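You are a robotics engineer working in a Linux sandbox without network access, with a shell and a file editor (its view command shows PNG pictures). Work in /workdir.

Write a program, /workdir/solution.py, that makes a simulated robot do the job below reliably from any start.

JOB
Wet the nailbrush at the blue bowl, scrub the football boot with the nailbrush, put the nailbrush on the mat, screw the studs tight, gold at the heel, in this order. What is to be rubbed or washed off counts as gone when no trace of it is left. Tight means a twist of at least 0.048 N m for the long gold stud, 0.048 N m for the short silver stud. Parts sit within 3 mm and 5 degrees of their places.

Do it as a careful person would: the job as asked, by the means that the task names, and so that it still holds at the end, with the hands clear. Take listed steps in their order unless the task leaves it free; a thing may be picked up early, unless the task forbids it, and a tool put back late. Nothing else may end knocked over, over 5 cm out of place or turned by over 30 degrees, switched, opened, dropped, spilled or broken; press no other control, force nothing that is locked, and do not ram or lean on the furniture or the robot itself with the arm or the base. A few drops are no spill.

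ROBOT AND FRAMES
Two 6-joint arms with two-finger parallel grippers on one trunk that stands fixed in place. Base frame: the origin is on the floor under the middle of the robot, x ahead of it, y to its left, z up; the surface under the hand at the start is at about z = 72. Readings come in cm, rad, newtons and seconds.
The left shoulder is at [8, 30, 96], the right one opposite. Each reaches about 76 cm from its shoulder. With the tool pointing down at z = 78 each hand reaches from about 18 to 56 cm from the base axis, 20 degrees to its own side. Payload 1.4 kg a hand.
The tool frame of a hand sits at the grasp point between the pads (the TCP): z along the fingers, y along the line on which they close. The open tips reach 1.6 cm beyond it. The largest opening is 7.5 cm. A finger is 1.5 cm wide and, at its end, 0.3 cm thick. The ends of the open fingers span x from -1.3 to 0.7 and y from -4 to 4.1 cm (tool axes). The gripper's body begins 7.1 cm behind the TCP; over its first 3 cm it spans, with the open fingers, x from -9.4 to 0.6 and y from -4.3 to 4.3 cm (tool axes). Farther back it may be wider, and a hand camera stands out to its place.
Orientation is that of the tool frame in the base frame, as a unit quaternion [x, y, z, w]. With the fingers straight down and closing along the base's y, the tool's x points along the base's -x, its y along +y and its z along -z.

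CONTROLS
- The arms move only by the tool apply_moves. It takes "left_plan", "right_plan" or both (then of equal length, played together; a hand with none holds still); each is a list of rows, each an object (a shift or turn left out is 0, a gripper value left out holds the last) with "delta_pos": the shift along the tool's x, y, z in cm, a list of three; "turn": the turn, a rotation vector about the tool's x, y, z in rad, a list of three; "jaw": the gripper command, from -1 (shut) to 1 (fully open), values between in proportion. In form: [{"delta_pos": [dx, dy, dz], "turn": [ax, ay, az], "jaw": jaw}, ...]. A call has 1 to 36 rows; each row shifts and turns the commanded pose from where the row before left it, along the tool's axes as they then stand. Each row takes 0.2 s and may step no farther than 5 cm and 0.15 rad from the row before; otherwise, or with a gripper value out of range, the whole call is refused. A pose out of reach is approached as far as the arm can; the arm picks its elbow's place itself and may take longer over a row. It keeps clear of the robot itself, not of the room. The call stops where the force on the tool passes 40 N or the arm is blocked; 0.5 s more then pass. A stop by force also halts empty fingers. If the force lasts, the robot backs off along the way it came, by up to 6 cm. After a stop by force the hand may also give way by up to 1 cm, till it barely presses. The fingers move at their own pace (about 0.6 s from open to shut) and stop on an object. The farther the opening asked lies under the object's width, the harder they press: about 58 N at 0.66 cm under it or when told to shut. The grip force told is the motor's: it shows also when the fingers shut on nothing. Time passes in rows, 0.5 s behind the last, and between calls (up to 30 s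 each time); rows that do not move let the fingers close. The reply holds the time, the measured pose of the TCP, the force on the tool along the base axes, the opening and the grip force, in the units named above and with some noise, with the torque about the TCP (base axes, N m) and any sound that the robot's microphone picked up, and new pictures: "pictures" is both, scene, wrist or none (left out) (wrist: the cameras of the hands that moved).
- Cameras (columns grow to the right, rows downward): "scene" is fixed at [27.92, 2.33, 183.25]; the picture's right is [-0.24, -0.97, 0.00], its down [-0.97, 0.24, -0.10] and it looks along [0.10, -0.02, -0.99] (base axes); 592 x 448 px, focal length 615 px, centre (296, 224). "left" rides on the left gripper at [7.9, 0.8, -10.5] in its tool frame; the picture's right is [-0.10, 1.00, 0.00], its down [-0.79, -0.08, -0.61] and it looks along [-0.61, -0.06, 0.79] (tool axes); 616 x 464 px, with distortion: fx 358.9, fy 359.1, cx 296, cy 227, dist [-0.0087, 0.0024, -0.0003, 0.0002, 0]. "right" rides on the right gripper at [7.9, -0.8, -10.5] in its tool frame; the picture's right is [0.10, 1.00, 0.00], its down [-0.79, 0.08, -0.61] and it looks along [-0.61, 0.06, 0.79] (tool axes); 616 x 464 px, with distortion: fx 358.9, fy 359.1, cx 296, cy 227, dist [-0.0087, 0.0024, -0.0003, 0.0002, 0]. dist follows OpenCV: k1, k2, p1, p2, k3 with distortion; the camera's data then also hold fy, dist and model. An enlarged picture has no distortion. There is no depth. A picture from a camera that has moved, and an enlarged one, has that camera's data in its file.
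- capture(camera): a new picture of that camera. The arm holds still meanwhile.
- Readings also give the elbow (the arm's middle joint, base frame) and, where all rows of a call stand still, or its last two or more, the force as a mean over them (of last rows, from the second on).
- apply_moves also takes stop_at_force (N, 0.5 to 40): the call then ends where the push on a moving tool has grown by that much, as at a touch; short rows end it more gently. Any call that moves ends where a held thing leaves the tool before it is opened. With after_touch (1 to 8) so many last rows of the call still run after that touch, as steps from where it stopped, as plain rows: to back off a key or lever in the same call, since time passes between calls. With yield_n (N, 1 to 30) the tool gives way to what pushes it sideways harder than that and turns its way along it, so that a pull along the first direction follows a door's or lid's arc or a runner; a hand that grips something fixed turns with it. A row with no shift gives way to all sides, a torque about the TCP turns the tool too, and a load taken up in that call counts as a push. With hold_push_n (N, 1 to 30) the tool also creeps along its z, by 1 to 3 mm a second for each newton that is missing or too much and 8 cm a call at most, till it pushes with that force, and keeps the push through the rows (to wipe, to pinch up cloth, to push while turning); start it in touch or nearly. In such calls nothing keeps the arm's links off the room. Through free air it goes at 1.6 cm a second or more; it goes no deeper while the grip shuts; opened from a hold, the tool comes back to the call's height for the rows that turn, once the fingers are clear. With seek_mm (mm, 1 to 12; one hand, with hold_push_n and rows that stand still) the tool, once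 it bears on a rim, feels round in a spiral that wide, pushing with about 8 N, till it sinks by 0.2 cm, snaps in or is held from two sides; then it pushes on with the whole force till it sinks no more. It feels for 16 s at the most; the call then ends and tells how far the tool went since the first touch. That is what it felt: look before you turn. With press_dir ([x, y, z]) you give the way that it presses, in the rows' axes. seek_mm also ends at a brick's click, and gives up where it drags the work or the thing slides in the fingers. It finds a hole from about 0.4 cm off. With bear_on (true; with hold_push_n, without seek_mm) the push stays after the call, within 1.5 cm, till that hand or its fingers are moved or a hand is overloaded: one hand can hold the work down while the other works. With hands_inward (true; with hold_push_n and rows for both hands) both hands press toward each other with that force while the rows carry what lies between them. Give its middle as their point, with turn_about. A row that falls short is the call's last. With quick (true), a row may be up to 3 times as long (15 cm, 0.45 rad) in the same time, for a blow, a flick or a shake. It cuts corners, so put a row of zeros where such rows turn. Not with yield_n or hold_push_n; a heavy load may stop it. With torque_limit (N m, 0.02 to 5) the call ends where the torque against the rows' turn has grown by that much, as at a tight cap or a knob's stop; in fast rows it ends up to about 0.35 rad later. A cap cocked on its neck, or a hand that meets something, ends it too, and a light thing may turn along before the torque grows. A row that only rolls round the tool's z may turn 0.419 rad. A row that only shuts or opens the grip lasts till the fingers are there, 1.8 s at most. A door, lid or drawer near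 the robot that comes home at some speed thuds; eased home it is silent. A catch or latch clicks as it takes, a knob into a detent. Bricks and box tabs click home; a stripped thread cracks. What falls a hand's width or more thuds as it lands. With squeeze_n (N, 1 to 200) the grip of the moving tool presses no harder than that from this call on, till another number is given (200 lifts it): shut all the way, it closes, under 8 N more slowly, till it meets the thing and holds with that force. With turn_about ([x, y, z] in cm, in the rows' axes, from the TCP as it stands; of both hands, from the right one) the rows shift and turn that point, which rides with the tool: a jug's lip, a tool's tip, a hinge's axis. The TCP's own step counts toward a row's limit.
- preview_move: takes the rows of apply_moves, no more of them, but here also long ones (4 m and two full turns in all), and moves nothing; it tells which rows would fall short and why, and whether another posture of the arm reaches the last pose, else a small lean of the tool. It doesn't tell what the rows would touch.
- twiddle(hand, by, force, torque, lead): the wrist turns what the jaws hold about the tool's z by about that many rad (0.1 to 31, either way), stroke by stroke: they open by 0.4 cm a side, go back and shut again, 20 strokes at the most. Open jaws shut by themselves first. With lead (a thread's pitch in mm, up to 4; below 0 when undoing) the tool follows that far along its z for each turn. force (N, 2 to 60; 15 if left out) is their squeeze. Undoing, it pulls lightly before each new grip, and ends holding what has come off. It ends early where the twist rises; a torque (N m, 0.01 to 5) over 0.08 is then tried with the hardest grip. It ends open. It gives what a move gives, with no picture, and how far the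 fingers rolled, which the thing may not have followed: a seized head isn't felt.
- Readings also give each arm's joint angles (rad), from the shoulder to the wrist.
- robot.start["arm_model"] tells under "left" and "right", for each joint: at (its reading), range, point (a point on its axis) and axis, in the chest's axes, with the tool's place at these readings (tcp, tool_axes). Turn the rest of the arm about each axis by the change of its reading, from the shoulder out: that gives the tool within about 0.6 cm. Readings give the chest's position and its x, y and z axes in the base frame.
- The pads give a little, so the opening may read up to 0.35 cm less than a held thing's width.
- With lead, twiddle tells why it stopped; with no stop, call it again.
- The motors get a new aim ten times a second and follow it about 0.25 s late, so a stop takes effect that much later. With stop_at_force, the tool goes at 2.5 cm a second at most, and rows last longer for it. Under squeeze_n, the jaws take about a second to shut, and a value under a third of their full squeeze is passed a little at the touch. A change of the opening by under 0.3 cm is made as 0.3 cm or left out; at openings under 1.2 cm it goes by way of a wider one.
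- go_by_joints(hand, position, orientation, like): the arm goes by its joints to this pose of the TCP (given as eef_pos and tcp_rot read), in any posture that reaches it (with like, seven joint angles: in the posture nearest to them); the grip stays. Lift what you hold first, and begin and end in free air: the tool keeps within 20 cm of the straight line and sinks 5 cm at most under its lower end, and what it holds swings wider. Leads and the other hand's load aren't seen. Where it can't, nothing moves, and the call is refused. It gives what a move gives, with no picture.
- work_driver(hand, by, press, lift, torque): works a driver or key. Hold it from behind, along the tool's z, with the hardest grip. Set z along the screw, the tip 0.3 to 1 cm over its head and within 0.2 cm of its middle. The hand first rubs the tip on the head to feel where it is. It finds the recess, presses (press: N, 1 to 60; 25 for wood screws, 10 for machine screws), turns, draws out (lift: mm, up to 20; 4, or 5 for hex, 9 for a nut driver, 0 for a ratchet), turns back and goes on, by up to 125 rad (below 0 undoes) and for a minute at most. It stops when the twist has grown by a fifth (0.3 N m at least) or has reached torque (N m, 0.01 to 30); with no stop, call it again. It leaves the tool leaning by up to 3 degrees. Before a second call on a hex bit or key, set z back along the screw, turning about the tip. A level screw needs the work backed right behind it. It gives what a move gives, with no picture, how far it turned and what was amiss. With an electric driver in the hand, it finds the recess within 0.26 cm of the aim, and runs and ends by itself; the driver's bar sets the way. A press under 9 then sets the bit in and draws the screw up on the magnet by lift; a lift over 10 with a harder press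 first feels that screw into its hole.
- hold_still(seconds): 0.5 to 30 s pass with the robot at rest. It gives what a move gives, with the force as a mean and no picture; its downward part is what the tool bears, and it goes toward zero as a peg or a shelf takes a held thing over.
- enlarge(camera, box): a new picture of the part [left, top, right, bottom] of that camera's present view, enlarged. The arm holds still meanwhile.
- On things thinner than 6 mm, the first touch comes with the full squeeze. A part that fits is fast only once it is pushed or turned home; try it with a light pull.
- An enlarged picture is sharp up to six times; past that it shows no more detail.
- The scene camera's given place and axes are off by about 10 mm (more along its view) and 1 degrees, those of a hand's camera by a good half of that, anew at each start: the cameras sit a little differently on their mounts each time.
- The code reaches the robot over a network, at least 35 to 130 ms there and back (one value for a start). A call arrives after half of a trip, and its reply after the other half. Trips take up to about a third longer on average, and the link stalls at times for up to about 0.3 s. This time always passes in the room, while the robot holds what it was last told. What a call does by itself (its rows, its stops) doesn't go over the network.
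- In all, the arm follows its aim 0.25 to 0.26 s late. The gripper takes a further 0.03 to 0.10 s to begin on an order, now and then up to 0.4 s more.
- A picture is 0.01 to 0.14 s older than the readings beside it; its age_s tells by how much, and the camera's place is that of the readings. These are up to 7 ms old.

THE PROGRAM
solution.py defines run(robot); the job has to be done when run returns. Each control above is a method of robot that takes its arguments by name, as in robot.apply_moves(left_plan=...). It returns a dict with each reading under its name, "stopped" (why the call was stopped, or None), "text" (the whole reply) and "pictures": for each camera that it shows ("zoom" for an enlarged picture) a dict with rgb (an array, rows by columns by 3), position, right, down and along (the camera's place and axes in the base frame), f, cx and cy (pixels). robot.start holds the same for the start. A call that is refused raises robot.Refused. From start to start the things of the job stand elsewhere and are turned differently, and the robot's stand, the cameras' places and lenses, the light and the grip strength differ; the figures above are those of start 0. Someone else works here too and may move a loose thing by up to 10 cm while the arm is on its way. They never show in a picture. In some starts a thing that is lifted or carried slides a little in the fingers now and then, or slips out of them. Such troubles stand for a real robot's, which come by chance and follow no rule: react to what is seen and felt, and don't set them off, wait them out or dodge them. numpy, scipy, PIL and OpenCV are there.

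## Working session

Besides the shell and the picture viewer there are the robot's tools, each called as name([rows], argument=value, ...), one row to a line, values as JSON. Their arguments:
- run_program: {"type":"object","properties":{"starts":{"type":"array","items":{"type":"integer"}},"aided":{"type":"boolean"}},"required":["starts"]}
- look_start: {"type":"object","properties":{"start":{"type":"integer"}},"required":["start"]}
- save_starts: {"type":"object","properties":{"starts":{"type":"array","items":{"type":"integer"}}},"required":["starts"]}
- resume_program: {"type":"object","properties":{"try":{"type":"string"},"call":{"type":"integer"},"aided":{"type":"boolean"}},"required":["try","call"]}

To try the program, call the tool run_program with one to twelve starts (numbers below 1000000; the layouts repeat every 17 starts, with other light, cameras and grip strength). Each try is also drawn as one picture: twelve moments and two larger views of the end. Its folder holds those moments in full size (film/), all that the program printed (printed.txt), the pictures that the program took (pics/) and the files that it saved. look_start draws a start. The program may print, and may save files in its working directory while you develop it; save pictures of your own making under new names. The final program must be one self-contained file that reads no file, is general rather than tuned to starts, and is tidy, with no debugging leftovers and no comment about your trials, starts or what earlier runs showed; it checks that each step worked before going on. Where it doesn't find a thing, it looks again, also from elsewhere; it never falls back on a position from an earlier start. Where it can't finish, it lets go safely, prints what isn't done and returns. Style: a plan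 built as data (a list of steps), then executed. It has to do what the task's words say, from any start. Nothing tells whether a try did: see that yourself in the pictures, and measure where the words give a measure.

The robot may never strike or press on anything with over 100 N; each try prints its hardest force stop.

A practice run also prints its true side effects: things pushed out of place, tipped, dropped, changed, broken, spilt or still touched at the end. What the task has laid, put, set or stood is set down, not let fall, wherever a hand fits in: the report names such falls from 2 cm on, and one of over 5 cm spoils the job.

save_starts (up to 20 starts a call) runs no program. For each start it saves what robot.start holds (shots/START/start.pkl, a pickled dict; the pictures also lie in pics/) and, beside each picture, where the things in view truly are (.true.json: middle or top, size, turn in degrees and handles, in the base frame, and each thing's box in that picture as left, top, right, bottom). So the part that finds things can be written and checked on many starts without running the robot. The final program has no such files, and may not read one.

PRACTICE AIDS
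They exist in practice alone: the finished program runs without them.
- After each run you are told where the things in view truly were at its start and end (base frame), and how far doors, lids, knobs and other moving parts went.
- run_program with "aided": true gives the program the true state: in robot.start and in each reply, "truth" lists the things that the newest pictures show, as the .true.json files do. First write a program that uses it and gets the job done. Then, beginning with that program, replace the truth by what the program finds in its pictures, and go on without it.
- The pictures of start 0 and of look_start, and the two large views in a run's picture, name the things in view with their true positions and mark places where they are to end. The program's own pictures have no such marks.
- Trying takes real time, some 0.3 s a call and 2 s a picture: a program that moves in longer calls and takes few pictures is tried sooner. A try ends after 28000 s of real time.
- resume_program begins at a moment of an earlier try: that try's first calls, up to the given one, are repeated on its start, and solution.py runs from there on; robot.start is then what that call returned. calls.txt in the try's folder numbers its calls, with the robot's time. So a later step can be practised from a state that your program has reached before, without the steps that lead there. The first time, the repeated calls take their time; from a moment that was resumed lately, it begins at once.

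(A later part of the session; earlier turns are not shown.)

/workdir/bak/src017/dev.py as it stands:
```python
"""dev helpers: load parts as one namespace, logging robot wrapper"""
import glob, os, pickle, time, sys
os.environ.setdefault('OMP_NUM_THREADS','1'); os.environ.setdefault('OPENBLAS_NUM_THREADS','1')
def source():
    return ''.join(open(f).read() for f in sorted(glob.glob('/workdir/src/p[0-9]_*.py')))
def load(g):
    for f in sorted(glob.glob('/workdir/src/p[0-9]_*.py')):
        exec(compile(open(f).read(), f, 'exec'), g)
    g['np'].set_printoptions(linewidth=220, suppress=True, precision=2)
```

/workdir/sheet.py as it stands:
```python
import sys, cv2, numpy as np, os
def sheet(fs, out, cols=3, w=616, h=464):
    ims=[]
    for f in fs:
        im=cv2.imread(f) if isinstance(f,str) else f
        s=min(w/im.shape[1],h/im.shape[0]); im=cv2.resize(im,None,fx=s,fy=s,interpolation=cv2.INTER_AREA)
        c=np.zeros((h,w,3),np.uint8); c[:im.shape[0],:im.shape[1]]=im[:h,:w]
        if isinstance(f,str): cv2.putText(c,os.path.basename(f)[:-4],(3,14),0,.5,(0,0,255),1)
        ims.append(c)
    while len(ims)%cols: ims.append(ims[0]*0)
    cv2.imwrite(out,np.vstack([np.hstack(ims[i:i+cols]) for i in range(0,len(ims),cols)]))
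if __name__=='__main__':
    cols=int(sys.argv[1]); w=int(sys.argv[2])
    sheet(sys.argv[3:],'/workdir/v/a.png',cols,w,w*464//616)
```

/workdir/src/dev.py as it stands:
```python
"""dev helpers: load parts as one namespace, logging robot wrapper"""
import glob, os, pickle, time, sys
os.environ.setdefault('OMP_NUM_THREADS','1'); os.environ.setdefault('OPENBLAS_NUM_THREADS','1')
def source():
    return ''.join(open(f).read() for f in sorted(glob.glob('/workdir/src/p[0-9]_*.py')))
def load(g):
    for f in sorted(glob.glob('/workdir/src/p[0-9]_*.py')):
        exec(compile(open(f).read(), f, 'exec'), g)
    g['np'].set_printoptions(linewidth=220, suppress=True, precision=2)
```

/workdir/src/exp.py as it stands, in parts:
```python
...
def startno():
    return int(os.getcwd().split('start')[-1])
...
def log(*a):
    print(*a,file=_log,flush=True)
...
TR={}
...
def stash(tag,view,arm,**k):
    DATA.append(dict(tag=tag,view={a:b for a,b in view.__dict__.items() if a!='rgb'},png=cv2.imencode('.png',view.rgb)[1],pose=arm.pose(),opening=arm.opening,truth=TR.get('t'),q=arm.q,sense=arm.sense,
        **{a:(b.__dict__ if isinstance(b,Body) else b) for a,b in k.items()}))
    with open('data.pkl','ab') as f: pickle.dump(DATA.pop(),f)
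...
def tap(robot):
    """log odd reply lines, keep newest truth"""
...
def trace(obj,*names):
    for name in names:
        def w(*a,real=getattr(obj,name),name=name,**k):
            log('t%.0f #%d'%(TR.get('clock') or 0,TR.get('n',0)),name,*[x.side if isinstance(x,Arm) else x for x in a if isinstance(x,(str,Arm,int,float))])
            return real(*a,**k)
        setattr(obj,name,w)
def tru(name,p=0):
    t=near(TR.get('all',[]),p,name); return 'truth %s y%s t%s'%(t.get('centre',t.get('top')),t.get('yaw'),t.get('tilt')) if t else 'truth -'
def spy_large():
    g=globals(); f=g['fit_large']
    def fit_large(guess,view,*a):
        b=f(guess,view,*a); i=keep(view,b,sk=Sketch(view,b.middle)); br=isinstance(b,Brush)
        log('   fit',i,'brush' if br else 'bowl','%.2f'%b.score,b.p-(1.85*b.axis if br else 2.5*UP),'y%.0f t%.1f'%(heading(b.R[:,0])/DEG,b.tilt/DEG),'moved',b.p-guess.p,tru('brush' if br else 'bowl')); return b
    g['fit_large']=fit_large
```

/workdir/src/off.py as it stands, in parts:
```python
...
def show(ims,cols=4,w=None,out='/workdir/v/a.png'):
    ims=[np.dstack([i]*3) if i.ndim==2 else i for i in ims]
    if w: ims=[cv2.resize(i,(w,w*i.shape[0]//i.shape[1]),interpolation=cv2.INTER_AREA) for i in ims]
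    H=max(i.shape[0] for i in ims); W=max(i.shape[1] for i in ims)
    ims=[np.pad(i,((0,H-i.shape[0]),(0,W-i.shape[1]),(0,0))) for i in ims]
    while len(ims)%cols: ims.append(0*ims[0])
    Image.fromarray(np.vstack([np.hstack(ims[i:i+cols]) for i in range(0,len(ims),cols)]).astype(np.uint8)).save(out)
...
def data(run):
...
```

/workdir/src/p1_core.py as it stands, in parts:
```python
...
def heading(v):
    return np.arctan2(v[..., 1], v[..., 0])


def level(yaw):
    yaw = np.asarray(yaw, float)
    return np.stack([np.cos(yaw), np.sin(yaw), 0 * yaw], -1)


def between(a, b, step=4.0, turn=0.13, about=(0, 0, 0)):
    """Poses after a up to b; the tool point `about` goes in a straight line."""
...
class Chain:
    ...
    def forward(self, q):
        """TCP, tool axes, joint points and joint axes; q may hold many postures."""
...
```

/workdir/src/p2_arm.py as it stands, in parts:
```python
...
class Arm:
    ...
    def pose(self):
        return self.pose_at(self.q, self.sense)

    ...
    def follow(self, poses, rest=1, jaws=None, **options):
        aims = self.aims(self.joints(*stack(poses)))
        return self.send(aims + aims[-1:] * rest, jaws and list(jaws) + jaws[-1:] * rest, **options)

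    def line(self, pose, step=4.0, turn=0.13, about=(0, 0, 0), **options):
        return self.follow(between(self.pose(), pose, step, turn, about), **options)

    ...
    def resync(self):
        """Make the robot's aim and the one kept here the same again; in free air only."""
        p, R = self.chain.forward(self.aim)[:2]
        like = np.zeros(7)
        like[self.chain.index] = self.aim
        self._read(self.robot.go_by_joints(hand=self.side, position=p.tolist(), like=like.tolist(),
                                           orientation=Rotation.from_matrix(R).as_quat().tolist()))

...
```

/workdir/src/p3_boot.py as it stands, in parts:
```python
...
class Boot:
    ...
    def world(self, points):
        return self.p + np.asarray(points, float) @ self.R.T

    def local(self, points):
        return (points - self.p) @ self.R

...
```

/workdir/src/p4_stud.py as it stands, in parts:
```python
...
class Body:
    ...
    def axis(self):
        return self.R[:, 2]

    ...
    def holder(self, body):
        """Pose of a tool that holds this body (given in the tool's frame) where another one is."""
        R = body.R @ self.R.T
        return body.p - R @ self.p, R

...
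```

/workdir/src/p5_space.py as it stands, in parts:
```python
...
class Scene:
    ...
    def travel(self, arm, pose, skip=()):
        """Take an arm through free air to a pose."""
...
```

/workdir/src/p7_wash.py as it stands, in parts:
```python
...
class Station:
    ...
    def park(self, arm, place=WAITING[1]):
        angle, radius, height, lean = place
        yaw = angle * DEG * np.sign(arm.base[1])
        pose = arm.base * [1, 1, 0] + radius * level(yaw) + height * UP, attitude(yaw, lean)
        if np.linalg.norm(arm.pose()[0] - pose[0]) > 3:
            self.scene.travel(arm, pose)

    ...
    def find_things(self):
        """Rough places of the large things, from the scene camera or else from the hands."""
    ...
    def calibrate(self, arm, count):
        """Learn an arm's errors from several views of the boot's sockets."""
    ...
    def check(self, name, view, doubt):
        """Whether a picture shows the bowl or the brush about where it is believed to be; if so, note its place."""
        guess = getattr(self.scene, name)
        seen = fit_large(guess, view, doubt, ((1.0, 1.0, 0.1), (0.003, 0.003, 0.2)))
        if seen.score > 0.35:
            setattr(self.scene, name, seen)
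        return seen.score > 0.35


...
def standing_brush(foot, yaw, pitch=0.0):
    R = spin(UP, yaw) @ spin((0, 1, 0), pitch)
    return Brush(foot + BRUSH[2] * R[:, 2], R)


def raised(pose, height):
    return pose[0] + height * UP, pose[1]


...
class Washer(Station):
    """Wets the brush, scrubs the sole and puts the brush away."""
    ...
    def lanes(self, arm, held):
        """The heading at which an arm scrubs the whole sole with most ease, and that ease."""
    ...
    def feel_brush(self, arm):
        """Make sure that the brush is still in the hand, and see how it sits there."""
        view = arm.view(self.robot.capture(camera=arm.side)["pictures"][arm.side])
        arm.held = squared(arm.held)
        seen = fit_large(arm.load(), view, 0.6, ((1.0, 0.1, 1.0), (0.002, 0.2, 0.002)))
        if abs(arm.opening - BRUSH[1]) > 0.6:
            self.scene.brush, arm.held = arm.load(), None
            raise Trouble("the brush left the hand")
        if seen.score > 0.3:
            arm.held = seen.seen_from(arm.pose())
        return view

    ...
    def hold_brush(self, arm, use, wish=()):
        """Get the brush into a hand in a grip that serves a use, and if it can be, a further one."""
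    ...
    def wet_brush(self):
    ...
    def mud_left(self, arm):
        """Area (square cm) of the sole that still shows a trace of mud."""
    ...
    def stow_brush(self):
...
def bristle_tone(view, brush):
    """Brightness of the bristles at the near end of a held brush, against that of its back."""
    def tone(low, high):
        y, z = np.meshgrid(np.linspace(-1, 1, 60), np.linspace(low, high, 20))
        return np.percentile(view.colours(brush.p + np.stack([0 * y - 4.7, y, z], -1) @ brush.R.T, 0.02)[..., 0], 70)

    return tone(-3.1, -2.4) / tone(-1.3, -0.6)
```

```bash
cd /workdir; python3 - <<'E'
def sub(f,a,b):
    s=open(f).read(); assert s.count(a)==1,(f,a,s.count(a)); open(f,'w').write(s.replace(a,b))
sub('src/p7_wash.py','((1.0, 1.0, 0.1), (0.003, 0.003, 0.2))','(1.0, (0.002, 0.002, 0.2))')
sub('src/p7_wash.py','((1.0, 0.1, 1.0), (0.002, 0.2, 0.002))','((1.0, 0.02, 1.0), (0.001, 0.2, 0.001))')
E
cat >> src/exp.py <<'E'
def freeze(J,name='state.pkl'):
    """pickle a station's state for resume_program"""
    import types
    def enc(o):
        if isinstance(o,(Arm,Chain,View,Boot,Body,Scene)): return ('@',type(o).__name__,{k:enc(v) for k,v in o.__dict__.items() if k not in('robot','reply') and not callable(v)})
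        if isinstance(o,list): return [enc(x) for x in o]
        return o
    pickle.dump({k:enc(v) for k,v in J.__dict__.items() if k not in('robot','known','debug') and not callable(v)},open(name,'wb')); log('FROZEN',name,'at call',TR.get('n'))
def thaw(robot,name,C):
    def dec(o):
        if isinstance(o,tuple) and len(o)==3 and isinstance(o[0],str) and o[0]=='@':
            K=globals()[o[1]]; x=K.__new__(K); x.__dict__.update({k:dec(v) for k,v in o[2].items()})
            if K is Arm: x.robot=robot; x.reply=robot.start
            return x
        if isinstance(o,list): return [dec(x) for x in o]
        return o
    J=C.__new__(C); J.__dict__.update({k:dec(v) for k,v in pickle.load(open(name,'rb')).items()}); J.robot=robot; J.known={}; return J
E
cat > solution.py <<'E'
import sys; sys.path.insert(0,'/workdir/src')
import dev,pickle,time; dev.load(globals()); exec(open('/workdir/src/exp.py').read())
def scrub(J,arm,mode,force,step,calls):
    sc=J.scene; boot=sc.boot; yaw=J.lanes(arm,arm.held)[0]
    at=lambda x,y,h: raised(arm.held.holder(standing_brush(boot.world([x,y,0]),yaw)),h)
    def st(tag):
        b=arm.load(); log('   ',tag,'t%.0f'%arm.reply['clock'],'foot',boot.local(b.foot),'tilt',b.axis[:2]/DEG,'yaw %.0f'%((heading(b.R[:,0])-yaw)/DEG),'F',arm.force,arm.reply['stopped'] or '')
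    sc.travel(arm,at(0,-8,2.5)); v=J.feel_brush(arm); log('  tone %.2f'%bristle_tone(v,arm.load()),'yaw %.0f'%(yaw/DEG),'held',arm.held.p,'lean %.0f'%(np.arccos(-arm.held.axis[2])/DEG))
    arm.line(at(0,-8,.7),step=.8,rest=3); st('free'); free=arm.force[2]
    h=0.
    opts={}
    if mode!='pos': opts=dict(hold_push_n=force,press_dir=(-arm.held.axis).tolist()); arm.follow([at(0,-8,0)]*8,rest=0,**opts); st('pressed')
    else:
        while h>-3:
            arm.follow([at(0,-8,h)],rest=2)
            if arm.force[2]-free>force: break
            h-=.25
        st('pressed %.2f'%h)
    if mode=='short':
        d=level(yaw)[:2]*1.6; way=[(s*d[0],y+s*d[1]) for y in np.linspace(-8,10,calls*6) for s in(-1,1)]
    else: way=[(0,11),(0,-8.5)]*9
    poses=[at(0,-8,h)]
    for x,y in way: poses+=between(poses[-1],at(x,y,h),step)
    poses=poses[1:1+36*calls]
    for i in range(0,len(poses),18):
        ok=arm.follow(poses[i:i+18],rest=0,**opts); st('stroke')
        if not ok: break
    p,R=arm.chain.forward(arm.aim)[:2]
    arm.line(raised(arm.pose(),3.5),step=1.5,rest=2); st('lifted (3.5 asked)'); arm.resync(); st('resynced')
@guard
def run(robot):
    n=startno(); tap(robot); spy_large(); J=Washer(robot); sc=J.scene; L,A=J.left,J.right
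    trace(J,'calibrate','locate','take_brush','set_brush','hold_brush','mud_left','wet_brush','stow_brush')
    J.find_things(); log(sc.boot.p,sc.boot.yaw,sc.bowl.p,sc.brush.p,sc.mat.p)
    for arm,c in ((L,7),(A,4)):
        J.calibrate(arm,c); e=arm.error; log('cal',len(arm.sightings),arm.tips is not None,'%.2f'%arm.calibrate(),e[:6]/DEG,e[6:9],'boot',sc.boot.p,sc.boot.yaw/DEG)
    J.wet_brush(); log('wet',J.depth,J.tones)
    J.hold_brush(L,'scrub',['stow']); J.park(A); freeze(J)
    V={1:('push',5,2.2),18:('push',11,2.2),35:('push',5,.8),52:('short',8,1.6),69:('push',2,2.2),86:('pos',5,4.4)}[n]; log(V)
    for i in range(5):
        m=J.mud_left(L); log('MUD',i,'%.1f'%m,tru('boot')); v,tone,stain=J.debug; stash('mud',v,L,tone=tone.astype(np.float16),stain=stain.astype(np.float16))
        if i==4: break
        scrub(J,L,*V,2 if i<2 else 4)
    J.stow_brush(); J.park(L); J.park(A)
E
```

```text
(no output)
```

run_program(starts=[1,18,35,52,69,86], aided=true)

```text
start 1: the program ran to its end; ended at 55 s after 32 calls; force stops 0; side effects: none; picture: runs/017_start1/film.png
truly, at the start (base frame, cm): nailbrush middle [31.9, -20.1, 74.1], turned 90.0 degrees; blue bowl middle [54.4, -24.8, 74.5], turned -122.0 degrees; football boot middle [50.0, 14.0, 82.0], turned -90.0 degrees; mat top [36.5, -20.0, 72.3], turned -90.0 degrees; long gold stud middle [32.5, 24.6, 74.1], turned -175.0 degrees; long gold stud middle [32.5, 12.6, 74.1], turned -98.0 degrees; short silver stud middle [42.7, 31.4, 73.9], turned 116.0 degrees; short silver stud middle [40.4, 21.9, 73.9], turned 146.0 degrees; short silver stud middle [32.6, 3.8, 73.9], turned 123.0 degrees; short silver stud middle [43.1, -1.1, 73.9], turned 108.0 degrees; iron shoe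 last middle [50.0, 14.0, 79.0], turned -90.0 degrees; small green work board middle [45.0, 14.0, 72.9], turned -90.0 degrees
truly, at the end (base frame, cm): nailbrush middle [31.9, -20.1, 74.1], turned 90.0 degrees; blue bowl middle [54.4, -24.8, 74.5], turned -122.0 degrees; football boot middle [50.0, 14.0, 82.0], turned -90.0 degrees; mat top [36.5, -20.0, 72.3], turned -90.0 degrees; long gold stud middle [32.5, 24.6, 74.1], turned -175.0 degrees; long gold stud middle [32.5, 12.6, 74.1], turned -98.0 degrees; short silver stud middle [42.7, 31.4, 73.9], turned 116.0 degrees; short silver stud middle [40.4, 21.9, 73.9], turned 146.0 degrees; short silver stud middle [32.6, 3.8, 73.9], turned 123.0 degrees; short silver stud middle [43.1, -1.1, 73.9], turned 108.0 degrees; iron shoe last middle [50.0, 14.0, 79.0], turned -90.0 degrees; small green work board middle [45.0, 14.0, 72.9], turned -90.0 degrees; leaflet middle [80.9, 3.5, 85.3], turned -90.0 degrees
EXC Trouble('the right arm was stopped on its way')

start 18: the program ran to its end; ended at 285 s after 151 calls; force stops 0; side effects: none; picture: runs/017_start18/film.png
truly, at the start (base frame, cm): nailbrush middle [31.9, -20.1, 74.1], turned 90.0 degrees; blue bowl middle [54.4, -24.8, 74.5], turned -122.0 degrees; football boot middle [50.0, 14.0, 82.0], turned -90.0 degrees; mat top [36.5, -20.0, 72.3], turned -90.0 degrees; long gold stud middle [32.5, 24.6, 74.1], turned -175.0 degrees; long gold stud middle [32.5, 12.6, 74.1], turned -98.0 degrees; short silver stud middle [42.7, 31.4, 73.9], turned 116.0 degrees; short silver stud middle [40.4, 21.9, 73.9], turned 146.0 degrees; short silver stud middle [32.6, 3.8, 73.9], turned 123.0 degrees; short silver stud middle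 [43.1, -1.1, 73.9], turned 108.0 degrees; iron shoe last middle [50.0, 14.0, 79.0], turned -90.0 degrees; small green work board middle [45.0, 14.0, 72.9], turned -90.0 degrees; leaflet middle [80.9, 48.5, 85.3], turned -90.0 degrees
truly, at the end (base frame, cm): nailbrush middle [37.9, -16.3, 74.1], turned -110.0 degrees; blue bowl middle [54.4, -24.8, 74.5], turned -122.0 degrees; football boot middle [50.1, 14.2, 82.0], turned -90.0 degrees; mat top [36.5, -20.0, 72.3], turned -90.0 degrees; long gold stud middle [32.5, 24.8, 74.1], turned -175.0 degrees; long gold stud middle [32.5, 12.8, 74.1], turned -98.0 degrees; short silver stud middle [42.7, 31.6, 73.9], turned 116.0 degrees; short silver stud middle [32.6, 4.0, 73.9], turned 123.0 degrees; short silver stud middle [43.1, -0.9, 73.9], turned 108.0 degrees

start 35: the program ran to its end; ended at 108 s after 65 calls; force stops 0; side effects: none; picture: runs/017_start35/film.png
truly, at the start (base frame, cm): nailbrush middle [31.9, -20.1, 74.1], turned 90.0 degrees; blue bowl middle [54.4, -24.8, 74.5], turned -122.0 degrees; football boot middle [50.0, 14.0, 82.0], turned -90.0 degrees; mat top [36.5, -20.0, 72.3], turned -90.0 degrees; long gold stud middle [32.5, 24.6, 74.1], turned -175.0 degrees; long gold stud middle [32.5, 12.6, 74.1], turned -98.0 degrees; short silver stud middle [42.7, 31.4, 73.9], turned 116.0 degrees; short silver stud middle [40.4, 21.9, 73.9], turned 146.0 degrees; short silver stud middle [32.6, 3.8, 73.9], turned 123.0 degrees; short silver stud middle [43.1, -1.1, 73.9], turned 108.0 degrees; iron shoe last middle [50.0, 14.0, 79.0], turned -90.0 degrees; small green work board middle [45.0, 14.0, 72.9], turned -90.0 degrees; leaflet middle [80.9,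 48.5, 85.3], turned -90.0 degrees
truly, at the end (base frame, cm): nailbrush middle [49.5, 5.9, 88.2], turned 0.0 degrees; blue bowl middle [54.4, -24.8, 74.5], turned -122.0 degrees; football boot middle [50.0, 14.0, 82.0], turned -90.0 degrees; mat top [36.5, -20.0, 72.3], turned -90.0 degrees; long gold stud middle [32.5, 24.6, 74.1], turned -175.0 degrees; long gold stud middle [32.5, 12.6, 74.1], turned -98.0 degrees; short silver stud middle [42.7, 31.4, 73.9], turned 116.0 degrees; short silver stud middle [32.6, 3.8, 73.9], turned 123.0 degrees; short silver stud middle [43.1, -1.1, 73.9], turned 108.0 degrees; iron shoe last middle [50.0, 14.0, 79.0], turned -90.0 degrees; small green work board middle [45.0, 14.0, 72.9], turned -90.0 degrees; leaflet middle [80.9, 3.5, 85.3], turned -90.0 degrees
EXC Trouble('the right arm cannot reach there')

start 52: the program ran to its end; ended at 293 s after 147 calls; force stops 0; side effects: none; picture: runs/017_start52/film.png
truly, at the start (base frame, cm): nailbrush middle [31.9, -20.1, 74.1], turned 90.0 degrees; blue bowl middle [54.4, -24.8, 74.5], turned -122.0 degrees; football boot middle [50.0, 14.0, 82.0], turned -90.0 degrees; mat top [36.5, -20.0, 72.3], turned -90.0 degrees; long gold stud middle [32.5, 24.6, 74.1], turned -175.0 degrees; long gold stud middle [32.5, 12.6, 74.1], turned -98.0 degrees; short silver stud middle [42.7, 31.4, 73.9], turned 116.0 degrees; short silver stud middle [40.4, 21.9, 73.9], turned 146.0 degrees; short silver stud middle [32.6, 3.8, 73.9], turned 123.0 degrees; short silver stud middle [43.1, -1.1, 73.9], turned 108.0 degrees; iron shoe last middle [50.0, 14.0, 79.0], turned -90.0 degrees; small green work board middle [45.0, 14.0, 72.9], turned -90.0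 degrees
truly, at the end (base frame, cm): nailbrush middle [37.3, -20.9, 74.1], turned -111.0 degrees; blue bowl middle [54.3, -24.8, 74.5], turned -122.0 degrees; football boot middle [50.0, 14.0, 82.0], turned -90.0 degrees; mat top [36.5, -20.0, 72.3], turned -90.0 degrees; long gold stud middle [32.5, 24.6, 74.1], turned -175.0 degrees; long gold stud middle [32.5, 12.6, 74.1], turned -98.0 degrees; short silver stud middle [42.7, 31.4, 73.9], turned 116.0 degrees; short silver stud middle [32.6, 3.8, 73.9], turned 123.0 degrees; short silver stud middle [43.1, -1.1, 73.9], turned 108.0 degrees

start 69: the program ran to its end; ended at 333 s after 162 calls; force stops 0; side effects: none; picture: runs/017_start69/film.png
truly, at the start (base frame, cm): nailbrush middle [31.9, -20.1, 74.1], turned 90.0 degrees; blue bowl middle [54.4, -24.8, 74.5], turned -122.0 degrees; football boot middle [50.0, 14.0, 82.0], turned -90.0 degrees; mat top [36.5, -20.0, 72.3], turned -90.0 degrees; long gold stud middle [32.5, 24.6, 74.1], turned -175.0 degrees; long gold stud middle [32.5, 12.6, 74.1], turned -98.0 degrees; short silver stud middle [42.7, 31.4, 73.9], turned 116.0 degrees; short silver stud middle [40.4, 21.9, 73.9], turned 146.0 degrees; short silver stud middle [32.6, 3.8, 73.9], turned 123.0 degrees; short silver stud middle [43.1, -1.1, 73.9], turned 108.0 degrees; iron shoe last middle [50.0, 14.0, 79.0], turned -90.0 degrees; small green work board middle [45.0, 14.0, 72.9], turned -90.0 degrees; leaflet middle [80.9, 48.5, 85.3], turned -90.0 degrees
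truly, at the end (base frame, cm): nailbrush middle [35.8, -19.6, 74.1], turned -72.0 degrees; blue bowl middle [54.4, -24.8, 74.5], turned -122.0 degrees; football boot middle [50.0, 14.0, 82.0], turned -90.0 degrees; mat top [36.5, -20.0, 72.3], turned -90.0 degrees; long gold stud middle [32.5, 24.6, 74.1], turned -175.0 degrees; long gold stud middle [32.5, 12.6, 74.1], turned -98.0 degrees; short silver stud middle [42.7, 31.4, 73.9], turned 116.0 degrees; short silver stud middle [40.4, 21.9, 73.9], turned 146.0 degrees; short silver stud middle [32.6, 3.8, 73.9], turned 123.0 degrees; short silver stud middle [43.1, -1.1, 73.9], turned 107.0 degrees

start 86: the program ran to its end; ended at 162 s after 96 calls; force stops 0; side effects: none; picture: runs/017_start86/film.png
truly, at the start (base frame, cm): nailbrush middle [31.9, -20.1, 74.1], turned 90.0 degrees; blue bowl middle [54.4, -24.8, 74.5], turned -122.0 degrees; football boot middle [50.0, 14.0, 82.0], turned -90.0 degrees; mat top [36.5, -20.0, 72.3], turned -90.0 degrees; long gold stud middle [32.5, 24.6, 74.1], turned -175.0 degrees; long gold stud middle [32.5, 12.6, 74.1], turned -98.0 degrees; short silver stud middle [42.7, 31.4, 73.9], turned 116.0 degrees; short silver stud middle [40.4, 21.9, 73.9], turned 146.0 degrees; short silver stud middle [32.6, 3.8, 73.9], turned 123.0 degrees; short silver stud middle [43.1, -1.1, 73.9], turned 108.0 degrees; iron shoe last middle [50.0, 14.0, 79.0], turned -90.0 degrees; small green work board middle [45.0, 14.0, 72.9], turned -90.0 degrees; leaflet middle [80.9, 48.5, 85.3], turned -90.0 degrees
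truly, at the end (base frame, cm): nailbrush middle [49.7, 6.0, 88.2], turned 15.0 degrees; blue bowl middle [54.4, -24.8, 74.5], turned -122.0 degrees; football boot middle [50.0, 14.0, 82.0], turned -90.0 degrees; mat top [36.5, -20.0, 72.3], turned -90.0 degrees; long gold stud middle [32.5, 24.6, 74.1], turned -175.0 degrees; long gold stud middle [32.5, 12.6, 74.1], turned -98.0 degrees; short silver stud middle [42.7, 31.4, 73.9], turned 116.0 degrees; short silver stud middle [32.6, 3.8, 73.9], turned 123.0 degrees; short silver stud middle [43.1, -1.1, 73.9], turned 108.0 degrees
EXC Trouble('the brush was not found')
```

```bash
cd /workdir; for n in 1 35 86; do echo == $n; grep -v "^  File\|^    [a-zA-Z]" runs/017_start$n/log.txt | cut -c1-200 | tail -12; grep "^  File" runs/017_start$n/log.txt | awk '{print $NF}' | tr '\n' ' '; done; grep -h "fit.*bowl" runs/017_*/log.txt | cut -c1-130 | head -12; grep -h "^wet\|^cal" runs/017_*/log.txt | cut -c1-160
```

```text
== 1
[48.8 14.4 86.4] 0.0 [ 53.2 -23.6  77. ] [ 30.8 -19.6  75.7] [ 35.6 -19.2  72.3]
t4 #5 calibrate left 7
cal 7 True 1.05 [ 0.11  0.1  -0.16 -1.49  1.71  3.87] [0.04 0.1  0.05] boot [50.92 14.41 86.4 ] 0.38716903055033564
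t34 #22 calibrate right 4
Traceback (most recent call last):
<run_path>.Trouble: the right arm was stopped on its way

run run w calibrate travel == 35
wet -3.6439132217357297 (np.float32(0.83790296), np.float32(0.56993365))
t99 #59 hold_brush left scrub
   fit 12 brush 0.58 [ 54.97 -24.25  79.23] y7 t0.8 moved [ 0.    0.01 -0.  ] truth [53.7, -24.9, 79.5] y6.0 t1
t99 #60 set_brush right
   fit 13 brush 0.56 [50.49  6.84 90.56] y1 t0.9 moved [ 0.06  0.01 -0.24] truth [49.3, 6.4, 90.7] y1.0 t1
Traceback (most recent call last):
<run_path>.Trouble: the right arm cannot reach there

run run w hold_brush w set_brush line follow aims == 86
wet -3.5823346430431258 (np.float32(0.9165085), np.float32(0.6429011))
t109 #70 hold_brush left scrub
   fit 14 brush 0.54 [ 55.08 -24.57  79.04] y6 t1.0 moved [ 0.01  0.   -0.  ] truth [53.8, -25.0, 79.5] y6.0 t1
t109 #71 set_brush right
   fit 15 brush 0.49 [50.68  6.81 90.88] y16 t0.2 moved [ 0.11  0.04 -0.04] truth [49.4, 6.4, 91.0] y16.0 t1
t121 #79 locate left brush
   fit 16 brush 0.35 [51.03  5.93 87.9 ] y14 t0.0 moved [ 0.9  -0.56 -0.35] truth [49.7, 6.0, 88.2] y15.0 t0
   fit 17 brush 0.15 [ 64.76 -19.94  72.92] y61 t0.0 moved [ 0.76 -1.14 -1.23] truth [49.7, 6.0, 88.2] y15.0 t0
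Traceback (most recent call last):
<run_path>.Trouble: the brush was not found

run run w hold_brush w locate    fit 1 bowl 0.59 [ 55.13 -24.42  74.38] y0 t0.1 moved [-0.15 -0.1  -0.12] truth [54.4, -24.8, 74.5] y-122.0 t0
   fit 9 bowl 0.63 [ 55.5  -24.42  74.3 ] y0 t0.2 moved [ 0.37 -0.   -0.08] truth [54.4, -24.8, 74.5] y-122.0 t0
   fit 11 bowl 0.56 [ 55.55 -24.28  74.27] y3 t0.5 moved [ 0.05  0.14 -0.03] truth [54.4, -24.8, 74.5] y-122.0 t0
   fit 1 bowl 0.55 [ 55.07 -24.23  74.45] y-0 t0.1 moved [-0.23 -0.28 -0.05] truth [54.4, -24.8, 74.5] y-122.0 t0
   fit 8 bowl 0.65 [ 55.33 -24.27  74.32] y0 t0.4 moved [ 0.26 -0.04 -0.13] truth [54.4, -24.8, 74.5] y-122.0 t0
   fit 10 bowl 0.59 [ 55.26 -24.19  74.27] y0 t0.5 moved [-0.07  0.08 -0.05] truth [54.4, -24.8, 74.5] y-122.0 t0
   fit 1 bowl 0.58 [ 54.82 -24.33  74.54] y1 t0.1 moved [-0.03 -0.35  0.04] truth [54.4, -24.8, 74.5] y-122.0 t0
   fit 8 bowl 0.62 [ 55.11 -24.27  74.41] y1 t0.2 moved [ 0.29  0.06 -0.13] truth [54.4, -24.8, 74.5] y-122.0 t0
   fit 10 bowl 0.64 [ 55.13 -24.34  74.38] y1 t0.4 moved [ 0.02 -0.07 -0.03] truth [54.4, -24.8, 74.5] y-122.0 t0
   fit 1 bowl 0.45 [ 55.01 -24.36  74.37] y0 t0.0 moved [ 0.14 -0.41 -0.13] truth [54.4, -24.8, 74.5] y-122.0 t0
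   fit 8 bowl 0.62 [ 55.36 -24.33  74.29] y0 t0.2 moved [ 0.35  0.03 -0.08] truth [54.4, -24.8, 74.5] y-122.0 t0
   fit 10 bowl 0.56 [ 55.35 -24.22  74.26] y2 t0.4 moved [-0.    0.11 -0.04] truth [54.4, -24.8, 74.5] y-122.0 t0
cal 7 True 1.05 [ 0.11  0.1  -0.16 -1.49  1.71  3.87] [0.04 0.1  0.05] boot [50.92 14.41 86.4 ] 0.38716903055033564
cal 7 True 1.14 [ 0.17 -0.07  0.09 -1.53  1.72  3.75] [0.05 0.15 0.07] boot [50.88 14.48 86.4 ] 0.3685077195128053
cal 4 True 0.70 [ 0.66  0.23 -1.07 -0.07  1.7  -2.58] [ 0.48  0.61 -0.48] boot [50.88 14.48 86.4 ] 0.3685077195128053
wet -3.640486841511162 (np.float32(0.8605709), np.float32(0.59253246))
cal 7 True 0.95 [ 0.02  0.21 -0.64 -1.04  1.71  3.72] [-0.02  0.03 -0.06] boot [50.9  14.44 86.4 ] 0.33460270619434773
cal 4 True 0.66 [ 0.87 -0.27  0.08 -0.64  1.96 -2.18] [ 0.66  0.65 -0.33] boot [50.9  14.44 86.4 ] 0.33460270619434773
wet -3.6439132217357297 (np.float32(0.83790296), np.float32(0.56993365))
cal 7 True 0.97 [ 0.21 -0.11  0.1  -1.57  1.64  3.68] [0.05 0.2  0.02] boot [50.85 14.42 86.4 ] 0.16948313012940822
cal 4 True 0.78 [ 0.53 -0.42  0.1  -0.61  1.73 -2.55] [ 0.46  0.86 -0.38] boot [50.85 14.42 86.4 ] 0.16948313012940822
wet -3.6710771215728784 (np.float32(0.825447), np.float32(0.5868815))
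cal 7 True 1.19 [ 0.14 -0.17  0.51 -1.8   1.72  3.81] [0.07 0.11 0.18] boot [50.87 14.45 86.4 ] 0.31651902283197125
cal 4 True 0.74 [ 0.7   0.02 -0.73 -0.21  1.7  -2.56] [ 0.42  0.7  -0.49] boot [50.87 14.45 86.4 ] 0.31651902283197125
wet -3.7589326276694663 (np.float32(0.8443344), np.float32(0.6119237))
cal 7 True 0.94 [ 0.19  0.12  0.17 -1.84  1.61  3.73] [-0.02  0.19  0.24] boot [50.93 14.4  86.4 ] 0.28645987884134233
cal 4 True 0.57 [ 0.4  -0.04 -0.8  -0.16  1.78 -2.87] [ 0.35  0.78 -0.63] boot [50.93 14.4  86.4 ] 0.28645987884134233
wet -3.5823346430431258 (np.float32(0.9165085), np.float32(0.6429011))
```

```bash
cd /workdir; for n in 18 52 69; do echo == $n; grep "MUD\|tone" runs/017_start$n/log.txt | cut -c1-90;  grep -A12 "MUD 1" runs/017_start$n/log.txt | grep "foot" | cut -c1-150; done
```

```text
== 18
MUD 0 53.2 truth [50.0, 14.0, 82.0] y-90.0 t0
  tone 0.55 yaw 1 held [-1.11 -0.01  0.02] lean 45
MUD 1 39.4 truth [50.0, 14.2, 82.0] y-90.0 t0
  tone 2.54 yaw 1 held [-0.77  0.04 -0.41] lean 43
MUD 2 39.7 truth [50.0, 14.2, 82.0] y-90.0 t0
  tone 1.53 yaw 1 held [-1.46 -0.06 -0.4 ] lean 44
MUD 3 39.8 truth [50.0, 14.2, 82.0] y-90.0 t0
  tone 0.50 yaw 1 held [-2.21 -0.04  0.63] lean 43
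MUD 4 40.2 truth [50.1, 14.2, 82.0] y-90.0 t0
    free t191 foot [ 0.31 -8.22  1.81] tilt [-1.57  0.47] yaw -0 F [-6.25  2.77  2.86] 
    pressed t194 foot [ 2.06 -8.93  1.19] tilt [-5.46  2.47] yaw 0 F [-2.71 -0.18  8.6 ] 
    stroke t198 foot [ 5.33 -8.15 -0.23] tilt [-12.8    2.37] yaw 4 F [-0.5  5.2  7.3] 
    stroke t203 foot [ 7.29 -7.95 -0.28] tilt [-16.97   2.96] yaw 6 F [ 0.9 -0.1  1.8] stopped in row 18 (left hand): the arm was blocked; the command
== 52
MUD 0 53.3 truth [50.0, 14.0, 82.0] y-90.0 t0
  tone 0.57 yaw 1 held [-1.   -0.01 -0.  ] lean 45
MUD 1 49.6 truth [50.0, 14.0, 82.0] y-90.0 t0
  tone 1.79 yaw 1 held [-1. -0. -0.] lean 45
MUD 2 49.6 truth [50.0, 14.0, 82.0] y-90.0 t0
  tone 2.32 yaw 1 held [-1. -0. -0.] lean 45
MUD 3 50.0 truth [50.0, 14.0, 82.0] y-90.0 t0
  tone 1.34 yaw 1 held [-1. -0. -0.] lean 45
MUD 4 49.6 truth [50.0, 14.0, 82.0] y-90.0 t0
    free t183 foot [ 0.3  -8.07  1.75] tilt [-0.99  0.29] yaw 0 F [-1.16  0.25  4.74] 
    pressed t185 foot [ 1.09 -8.4   1.6 ] tilt [-3.23  0.92] yaw 0 F [-2.1   0.57  8.3 ] 
    stroke t190 foot [ 3.38 -6.26  0.76] tilt [-10.81   6.02] yaw 1 F [ 6.5 -3.6  3.5] 
    stroke t194 foot [ 4.68 -3.94  0.46] tilt [-14.6   10.83] yaw -3 F [ 0.  -0.5  0.6] stopped in row 18 (left hand): the arm was blocked; the comman
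    lifted (3.5 asked) t196 foot [ 3.99 -3.65  2.4 ] tilt [-12.71  10.04] yaw -3 F [-0.74  0.28 -3.06] 
    resynced t197 foot [ 4.38 -3.88  3.16] tilt [-13.44  10.53] yaw -3 F [-0.9 -0.1 -4.2] 
== 69
MUD 0 53.2 truth [50.0, 14.0, 82.0] y-90.0 t0
  tone 0.60 yaw 1 held [-0.89 -0.02 -0.02] lean 45
MUD 1 20.1 truth [50.0, 14.0, 82.0] y-90.0 t0
  tone 0.63 yaw 1 held [-0.99  0.01 -0.08] lean 47
MUD 2 5.2 truth [50.0, 14.0, 82.0] y-90.0 t0
  tone 0.53 yaw 1 held [-1.76 -0.6   1.25] lean 49
MUD 3 0.0 truth [50.0, 14.0, 82.0] y-90.0 t0
  tone 0.69 yaw 1 held [-1.24 -0.   -0.3 ] lean 48
MUD 4 0.0 truth [50.0, 14.0, 82.0] y-90.0 t0
    free t175 foot [-0.41 -7.76  0.44] tilt [ 0.89 -0.54] yaw -0 F [ 3.85 -2.51 -0.36] 
    pressed t177 foot [ 0.26 -8.01  0.24] tilt [-1.09  0.22] yaw 0 F [-0.16  0.4   3.83] 
    stroke t182 foot [ 1.26 -7.18  0.42] tilt [-3.54 -2.45] yaw 1 F [-3.2  6.2  3.9] 
    stroke t186 foot [ 1.34 -7.41  0.29] tilt [-3.6  -1.58] yaw 1 F [-3.4  5.7  3.4] 
    stroke t190 foot [ 1.46 -7.89  0.24] tilt [-3.64 -0.1 ] yaw 1 F [-3.2  4.6  3.4] 
    stroke t194 foot [ 1.47 -8.08  0.18] tilt [-3.79 -0.06] yaw 1 F [-3.7  4.9  4. ] 
    lifted (3.5 asked) t196 foot [ 0.94 -7.97  1.41] tilt [-3.1   0.36] yaw 1 F [ 0.04  1.06 -3.26] 
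    resynced t196 foot [ 1.5  -8.36  3.36] tilt [-3.73  0.79] yaw 1 F [ 1.1  1.1 -2.6] 
```

```bash
cd /workdir; cat > /tmp/t.py <<'E'
exec(open('/workdir/src/off.py').read())
D=[d for d in data('runs/017_start69') if d['tag']=='mud']
ims=[]
for d in D:
    t=d['tone'].astype(np.float32); m=np.percentile(t[t>0],90); im=np.clip((t-m+.25)/.3,0,1)*255
    ims.append(cv2.resize(im,None,fx=2,fy=2))
ims.append(cv2.resize(D[-1]['view'].rgb,(530,400))[90:310])
show(ims,3)
E
python3 /tmp/t.py; cp v/a.png v/b.png; grep "fit.*brush" runs/017_start69/log.txt | cut -c1-130 | tail -14; python3 sheet.py 4 380 runs/017_start69/fit01[4-9].jpg runs/017_start69/fit02[0-5].jpg
```

```text
   fit 12 brush 0.57 [ 55.18 -24.3   79.2 ] y7 t0.4 moved [-0.    0.04 -0.  ] truth [53.9, -24.9, 79.7] y6.0 t1
   fit 13 brush 0.57 [50.29  6.91 90.36] y16 t1.0 moved [ 0.04  0.04 -0.46] truth [49.2, 6.3, 90.6] y15.0 t1
   fit 14 brush 0.44 [50.79  6.18 88.09] y15 t0.0 moved [ 0.54 -0.28 -0.16] truth [49.6, 5.8, 88.2] y15.0 t0
   fit 15 brush 0.59 [50.7   6.11 88.35] y15 t0.0 moved [-0.09 -0.07  0.26] truth [49.6, 5.8, 88.2] y15.0 t0
   fit 16 brush 0.57 [50.75  6.14 88.36] y15 t0.1 moved [0.05 0.03 0.01] truth [49.6, 5.8, 88.2] y15.0 t0
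   fit 17 brush 0.63 [50.69  6.38 91.19] y15 t0.3 moved [ 0.03 -0.02  0.01] truth [49.5, 6.0, 91.1] y15.0 t0
   fit 18 brush 0.63 [50.69  6.38 91.19] y15 t0.3 moved [ 0.01 -0.03 -0.  ] truth [49.4, 6.0, 91.1] y15.0 t0
   fit 19 brush 0.59 [50.58  6.53 90.08] y1 t1.3 moved [-0.02 -0.02  0.01] truth [49.4, 6.2, 90.0] y0.0 t1
   fit 20 brush 0.49 [50.47  6.49 90.27] y1 t3.4 moved [0.03 0.   0.11] truth [49.2, 6.2, 90.1] y0.0 t5
   fit 21 brush 0.51 [51.98  6.14 89.74] y1 t3.3 moved [ 1.5  -0.57 -0.39] truth [49.2, 6.4, 89.9] y0.0 t5
   fit 22 brush 0.63 [48.96  7.29 90.69] y1 t1.1 moved [-1.5  -0.03  0.67] truth [47.6, 7.0, 90.2] y0.0 t6
   fit 23 brush 0.57 [ 46.93  17.51 101.36] y-3 t28.4 moved [0.04 0.   0.33] truth [45.3, 17.2, 101.0] y-4.0 t37
   fit 24 brush 0.53 [ 36.51 -21.57  76.06] y-70 t2.8 moved [-0.07 -1.55 -0.51] truth [35.4, -19.4, 75.3] y-71.0 t11
   fit 25 brush 0.50 [ 36.88 -19.73  74.78] y-71 t0.0 moved [-0.28  0.42  0.63] truth [35.8, -19.6, 74.1] y-72.0 t0
```

View /workdir/v/b.png

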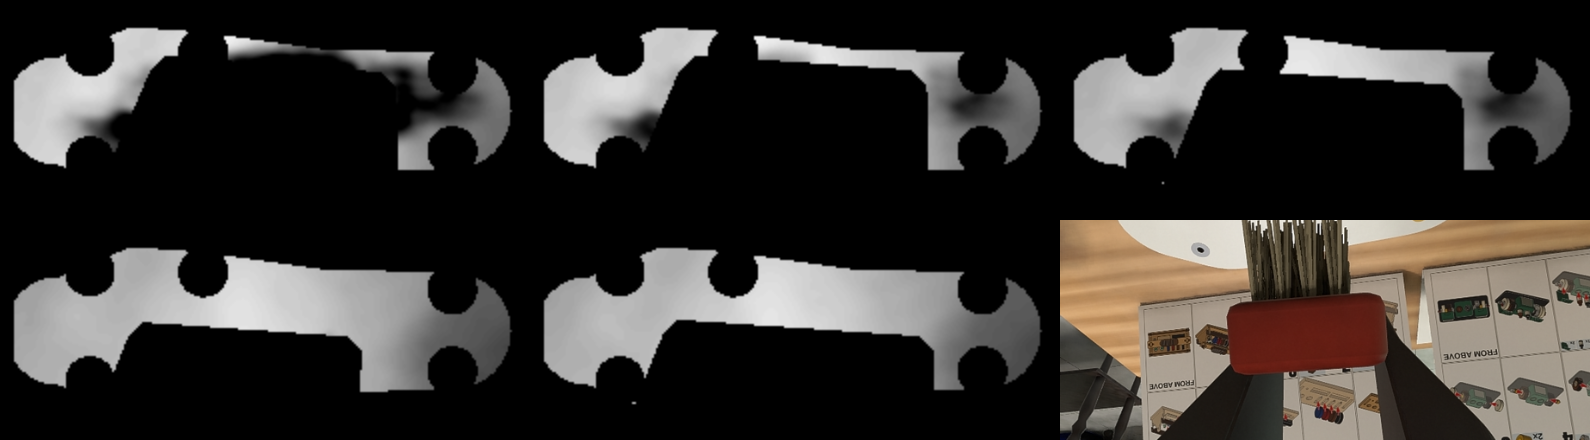

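View /workdir/v/a.png

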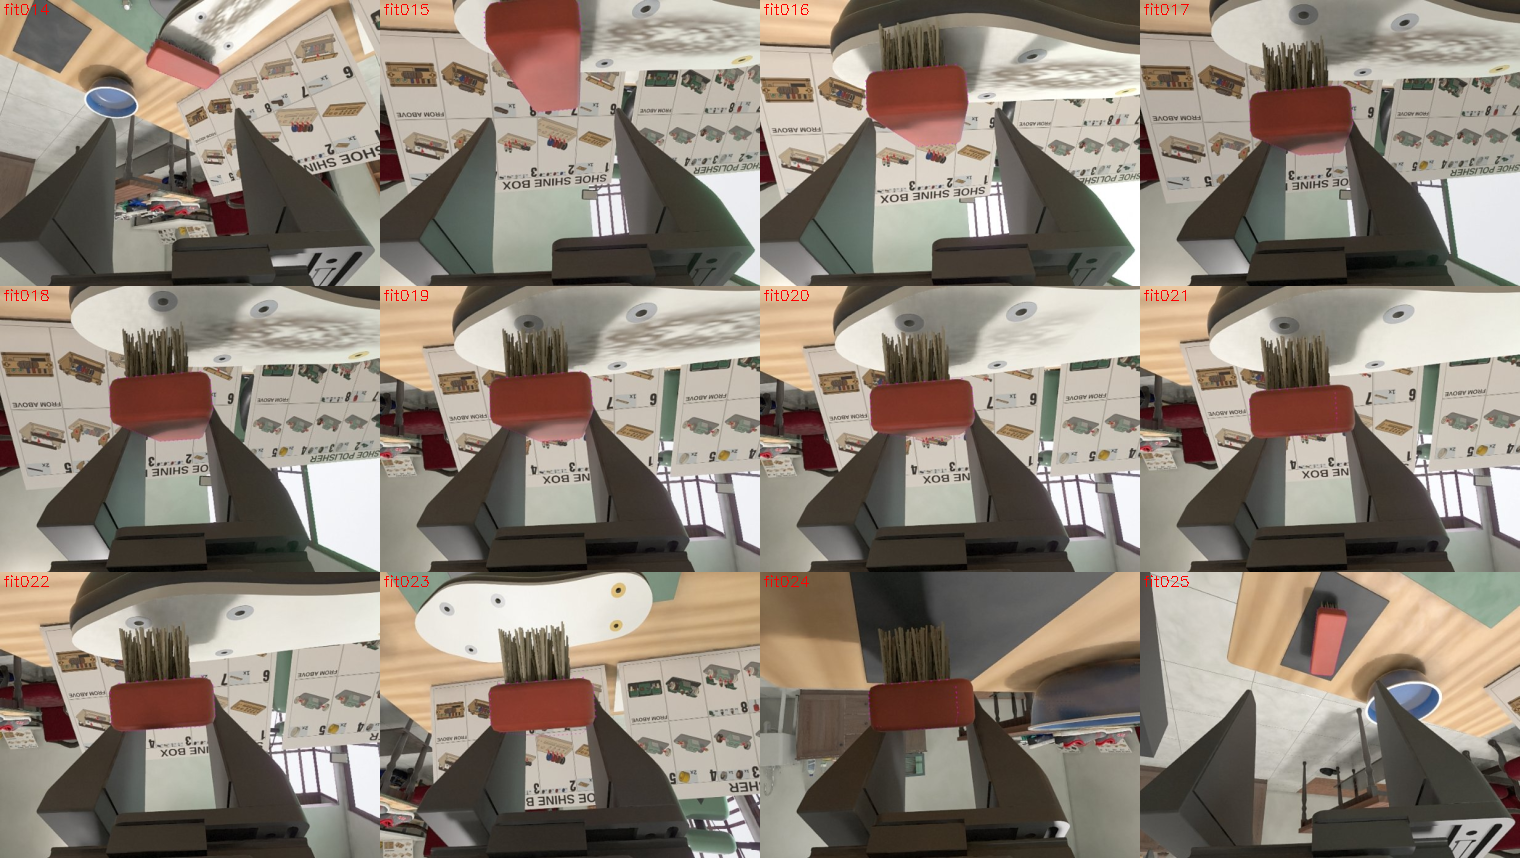

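```bash
cd /workdir; tail -8 runs/017_start1/calls.txt | cut -c1-250; grep -h "pressed" runs/016_start1/log.txt | head -5; grep -h FROZEN runs/017_*/log.txt; grep -h "blocked" runs/017_start18/log.txt | head -1 | cut -c1-400; ls runs/017_start1 runs/017_start1/film
```

```text
25 44.4 s capture
26 44.6 s enlarge
27 48.0 s apply_moves
28 48.1 s capture
29 48.3 s enlarge
30 53.2 s apply_moves
31 54.4 s apply_moves
32 55.3 s go_by_joints
  pressed [-0.5   4.36  0.01]
  pressed [-0.5   4.53  0.03]
  pressed [-0.75  4.92  0.04]
  pressed [-0.75  4.17  0.05]
  pressed [-0.75  5.07  0.08]
FROZEN state.pkl at call 86
FROZEN state.pkl at call 78
FROZEN state.pkl at call 81
    ! 98 apply_moves stopped in row 18 (left hand): the arm was blocked; the commanded pose is now the measured one stops so far: 1 / stopped in row 18 (left hand): the arm was blocked; the commanded pose is now the measured one
runs/017_start1:
calls.txt
film
film.png
log.txt
pics
printed.txt
solution.py

runs/017_start1/film:
00_0s.png
01_4s.png
02_10s.png
03_10s.png
04_17s.png
05_25s.png
06_31s.png
07_39s.png
08_44s.png
09_44s.png
10_53s.png
11_55s.png
```

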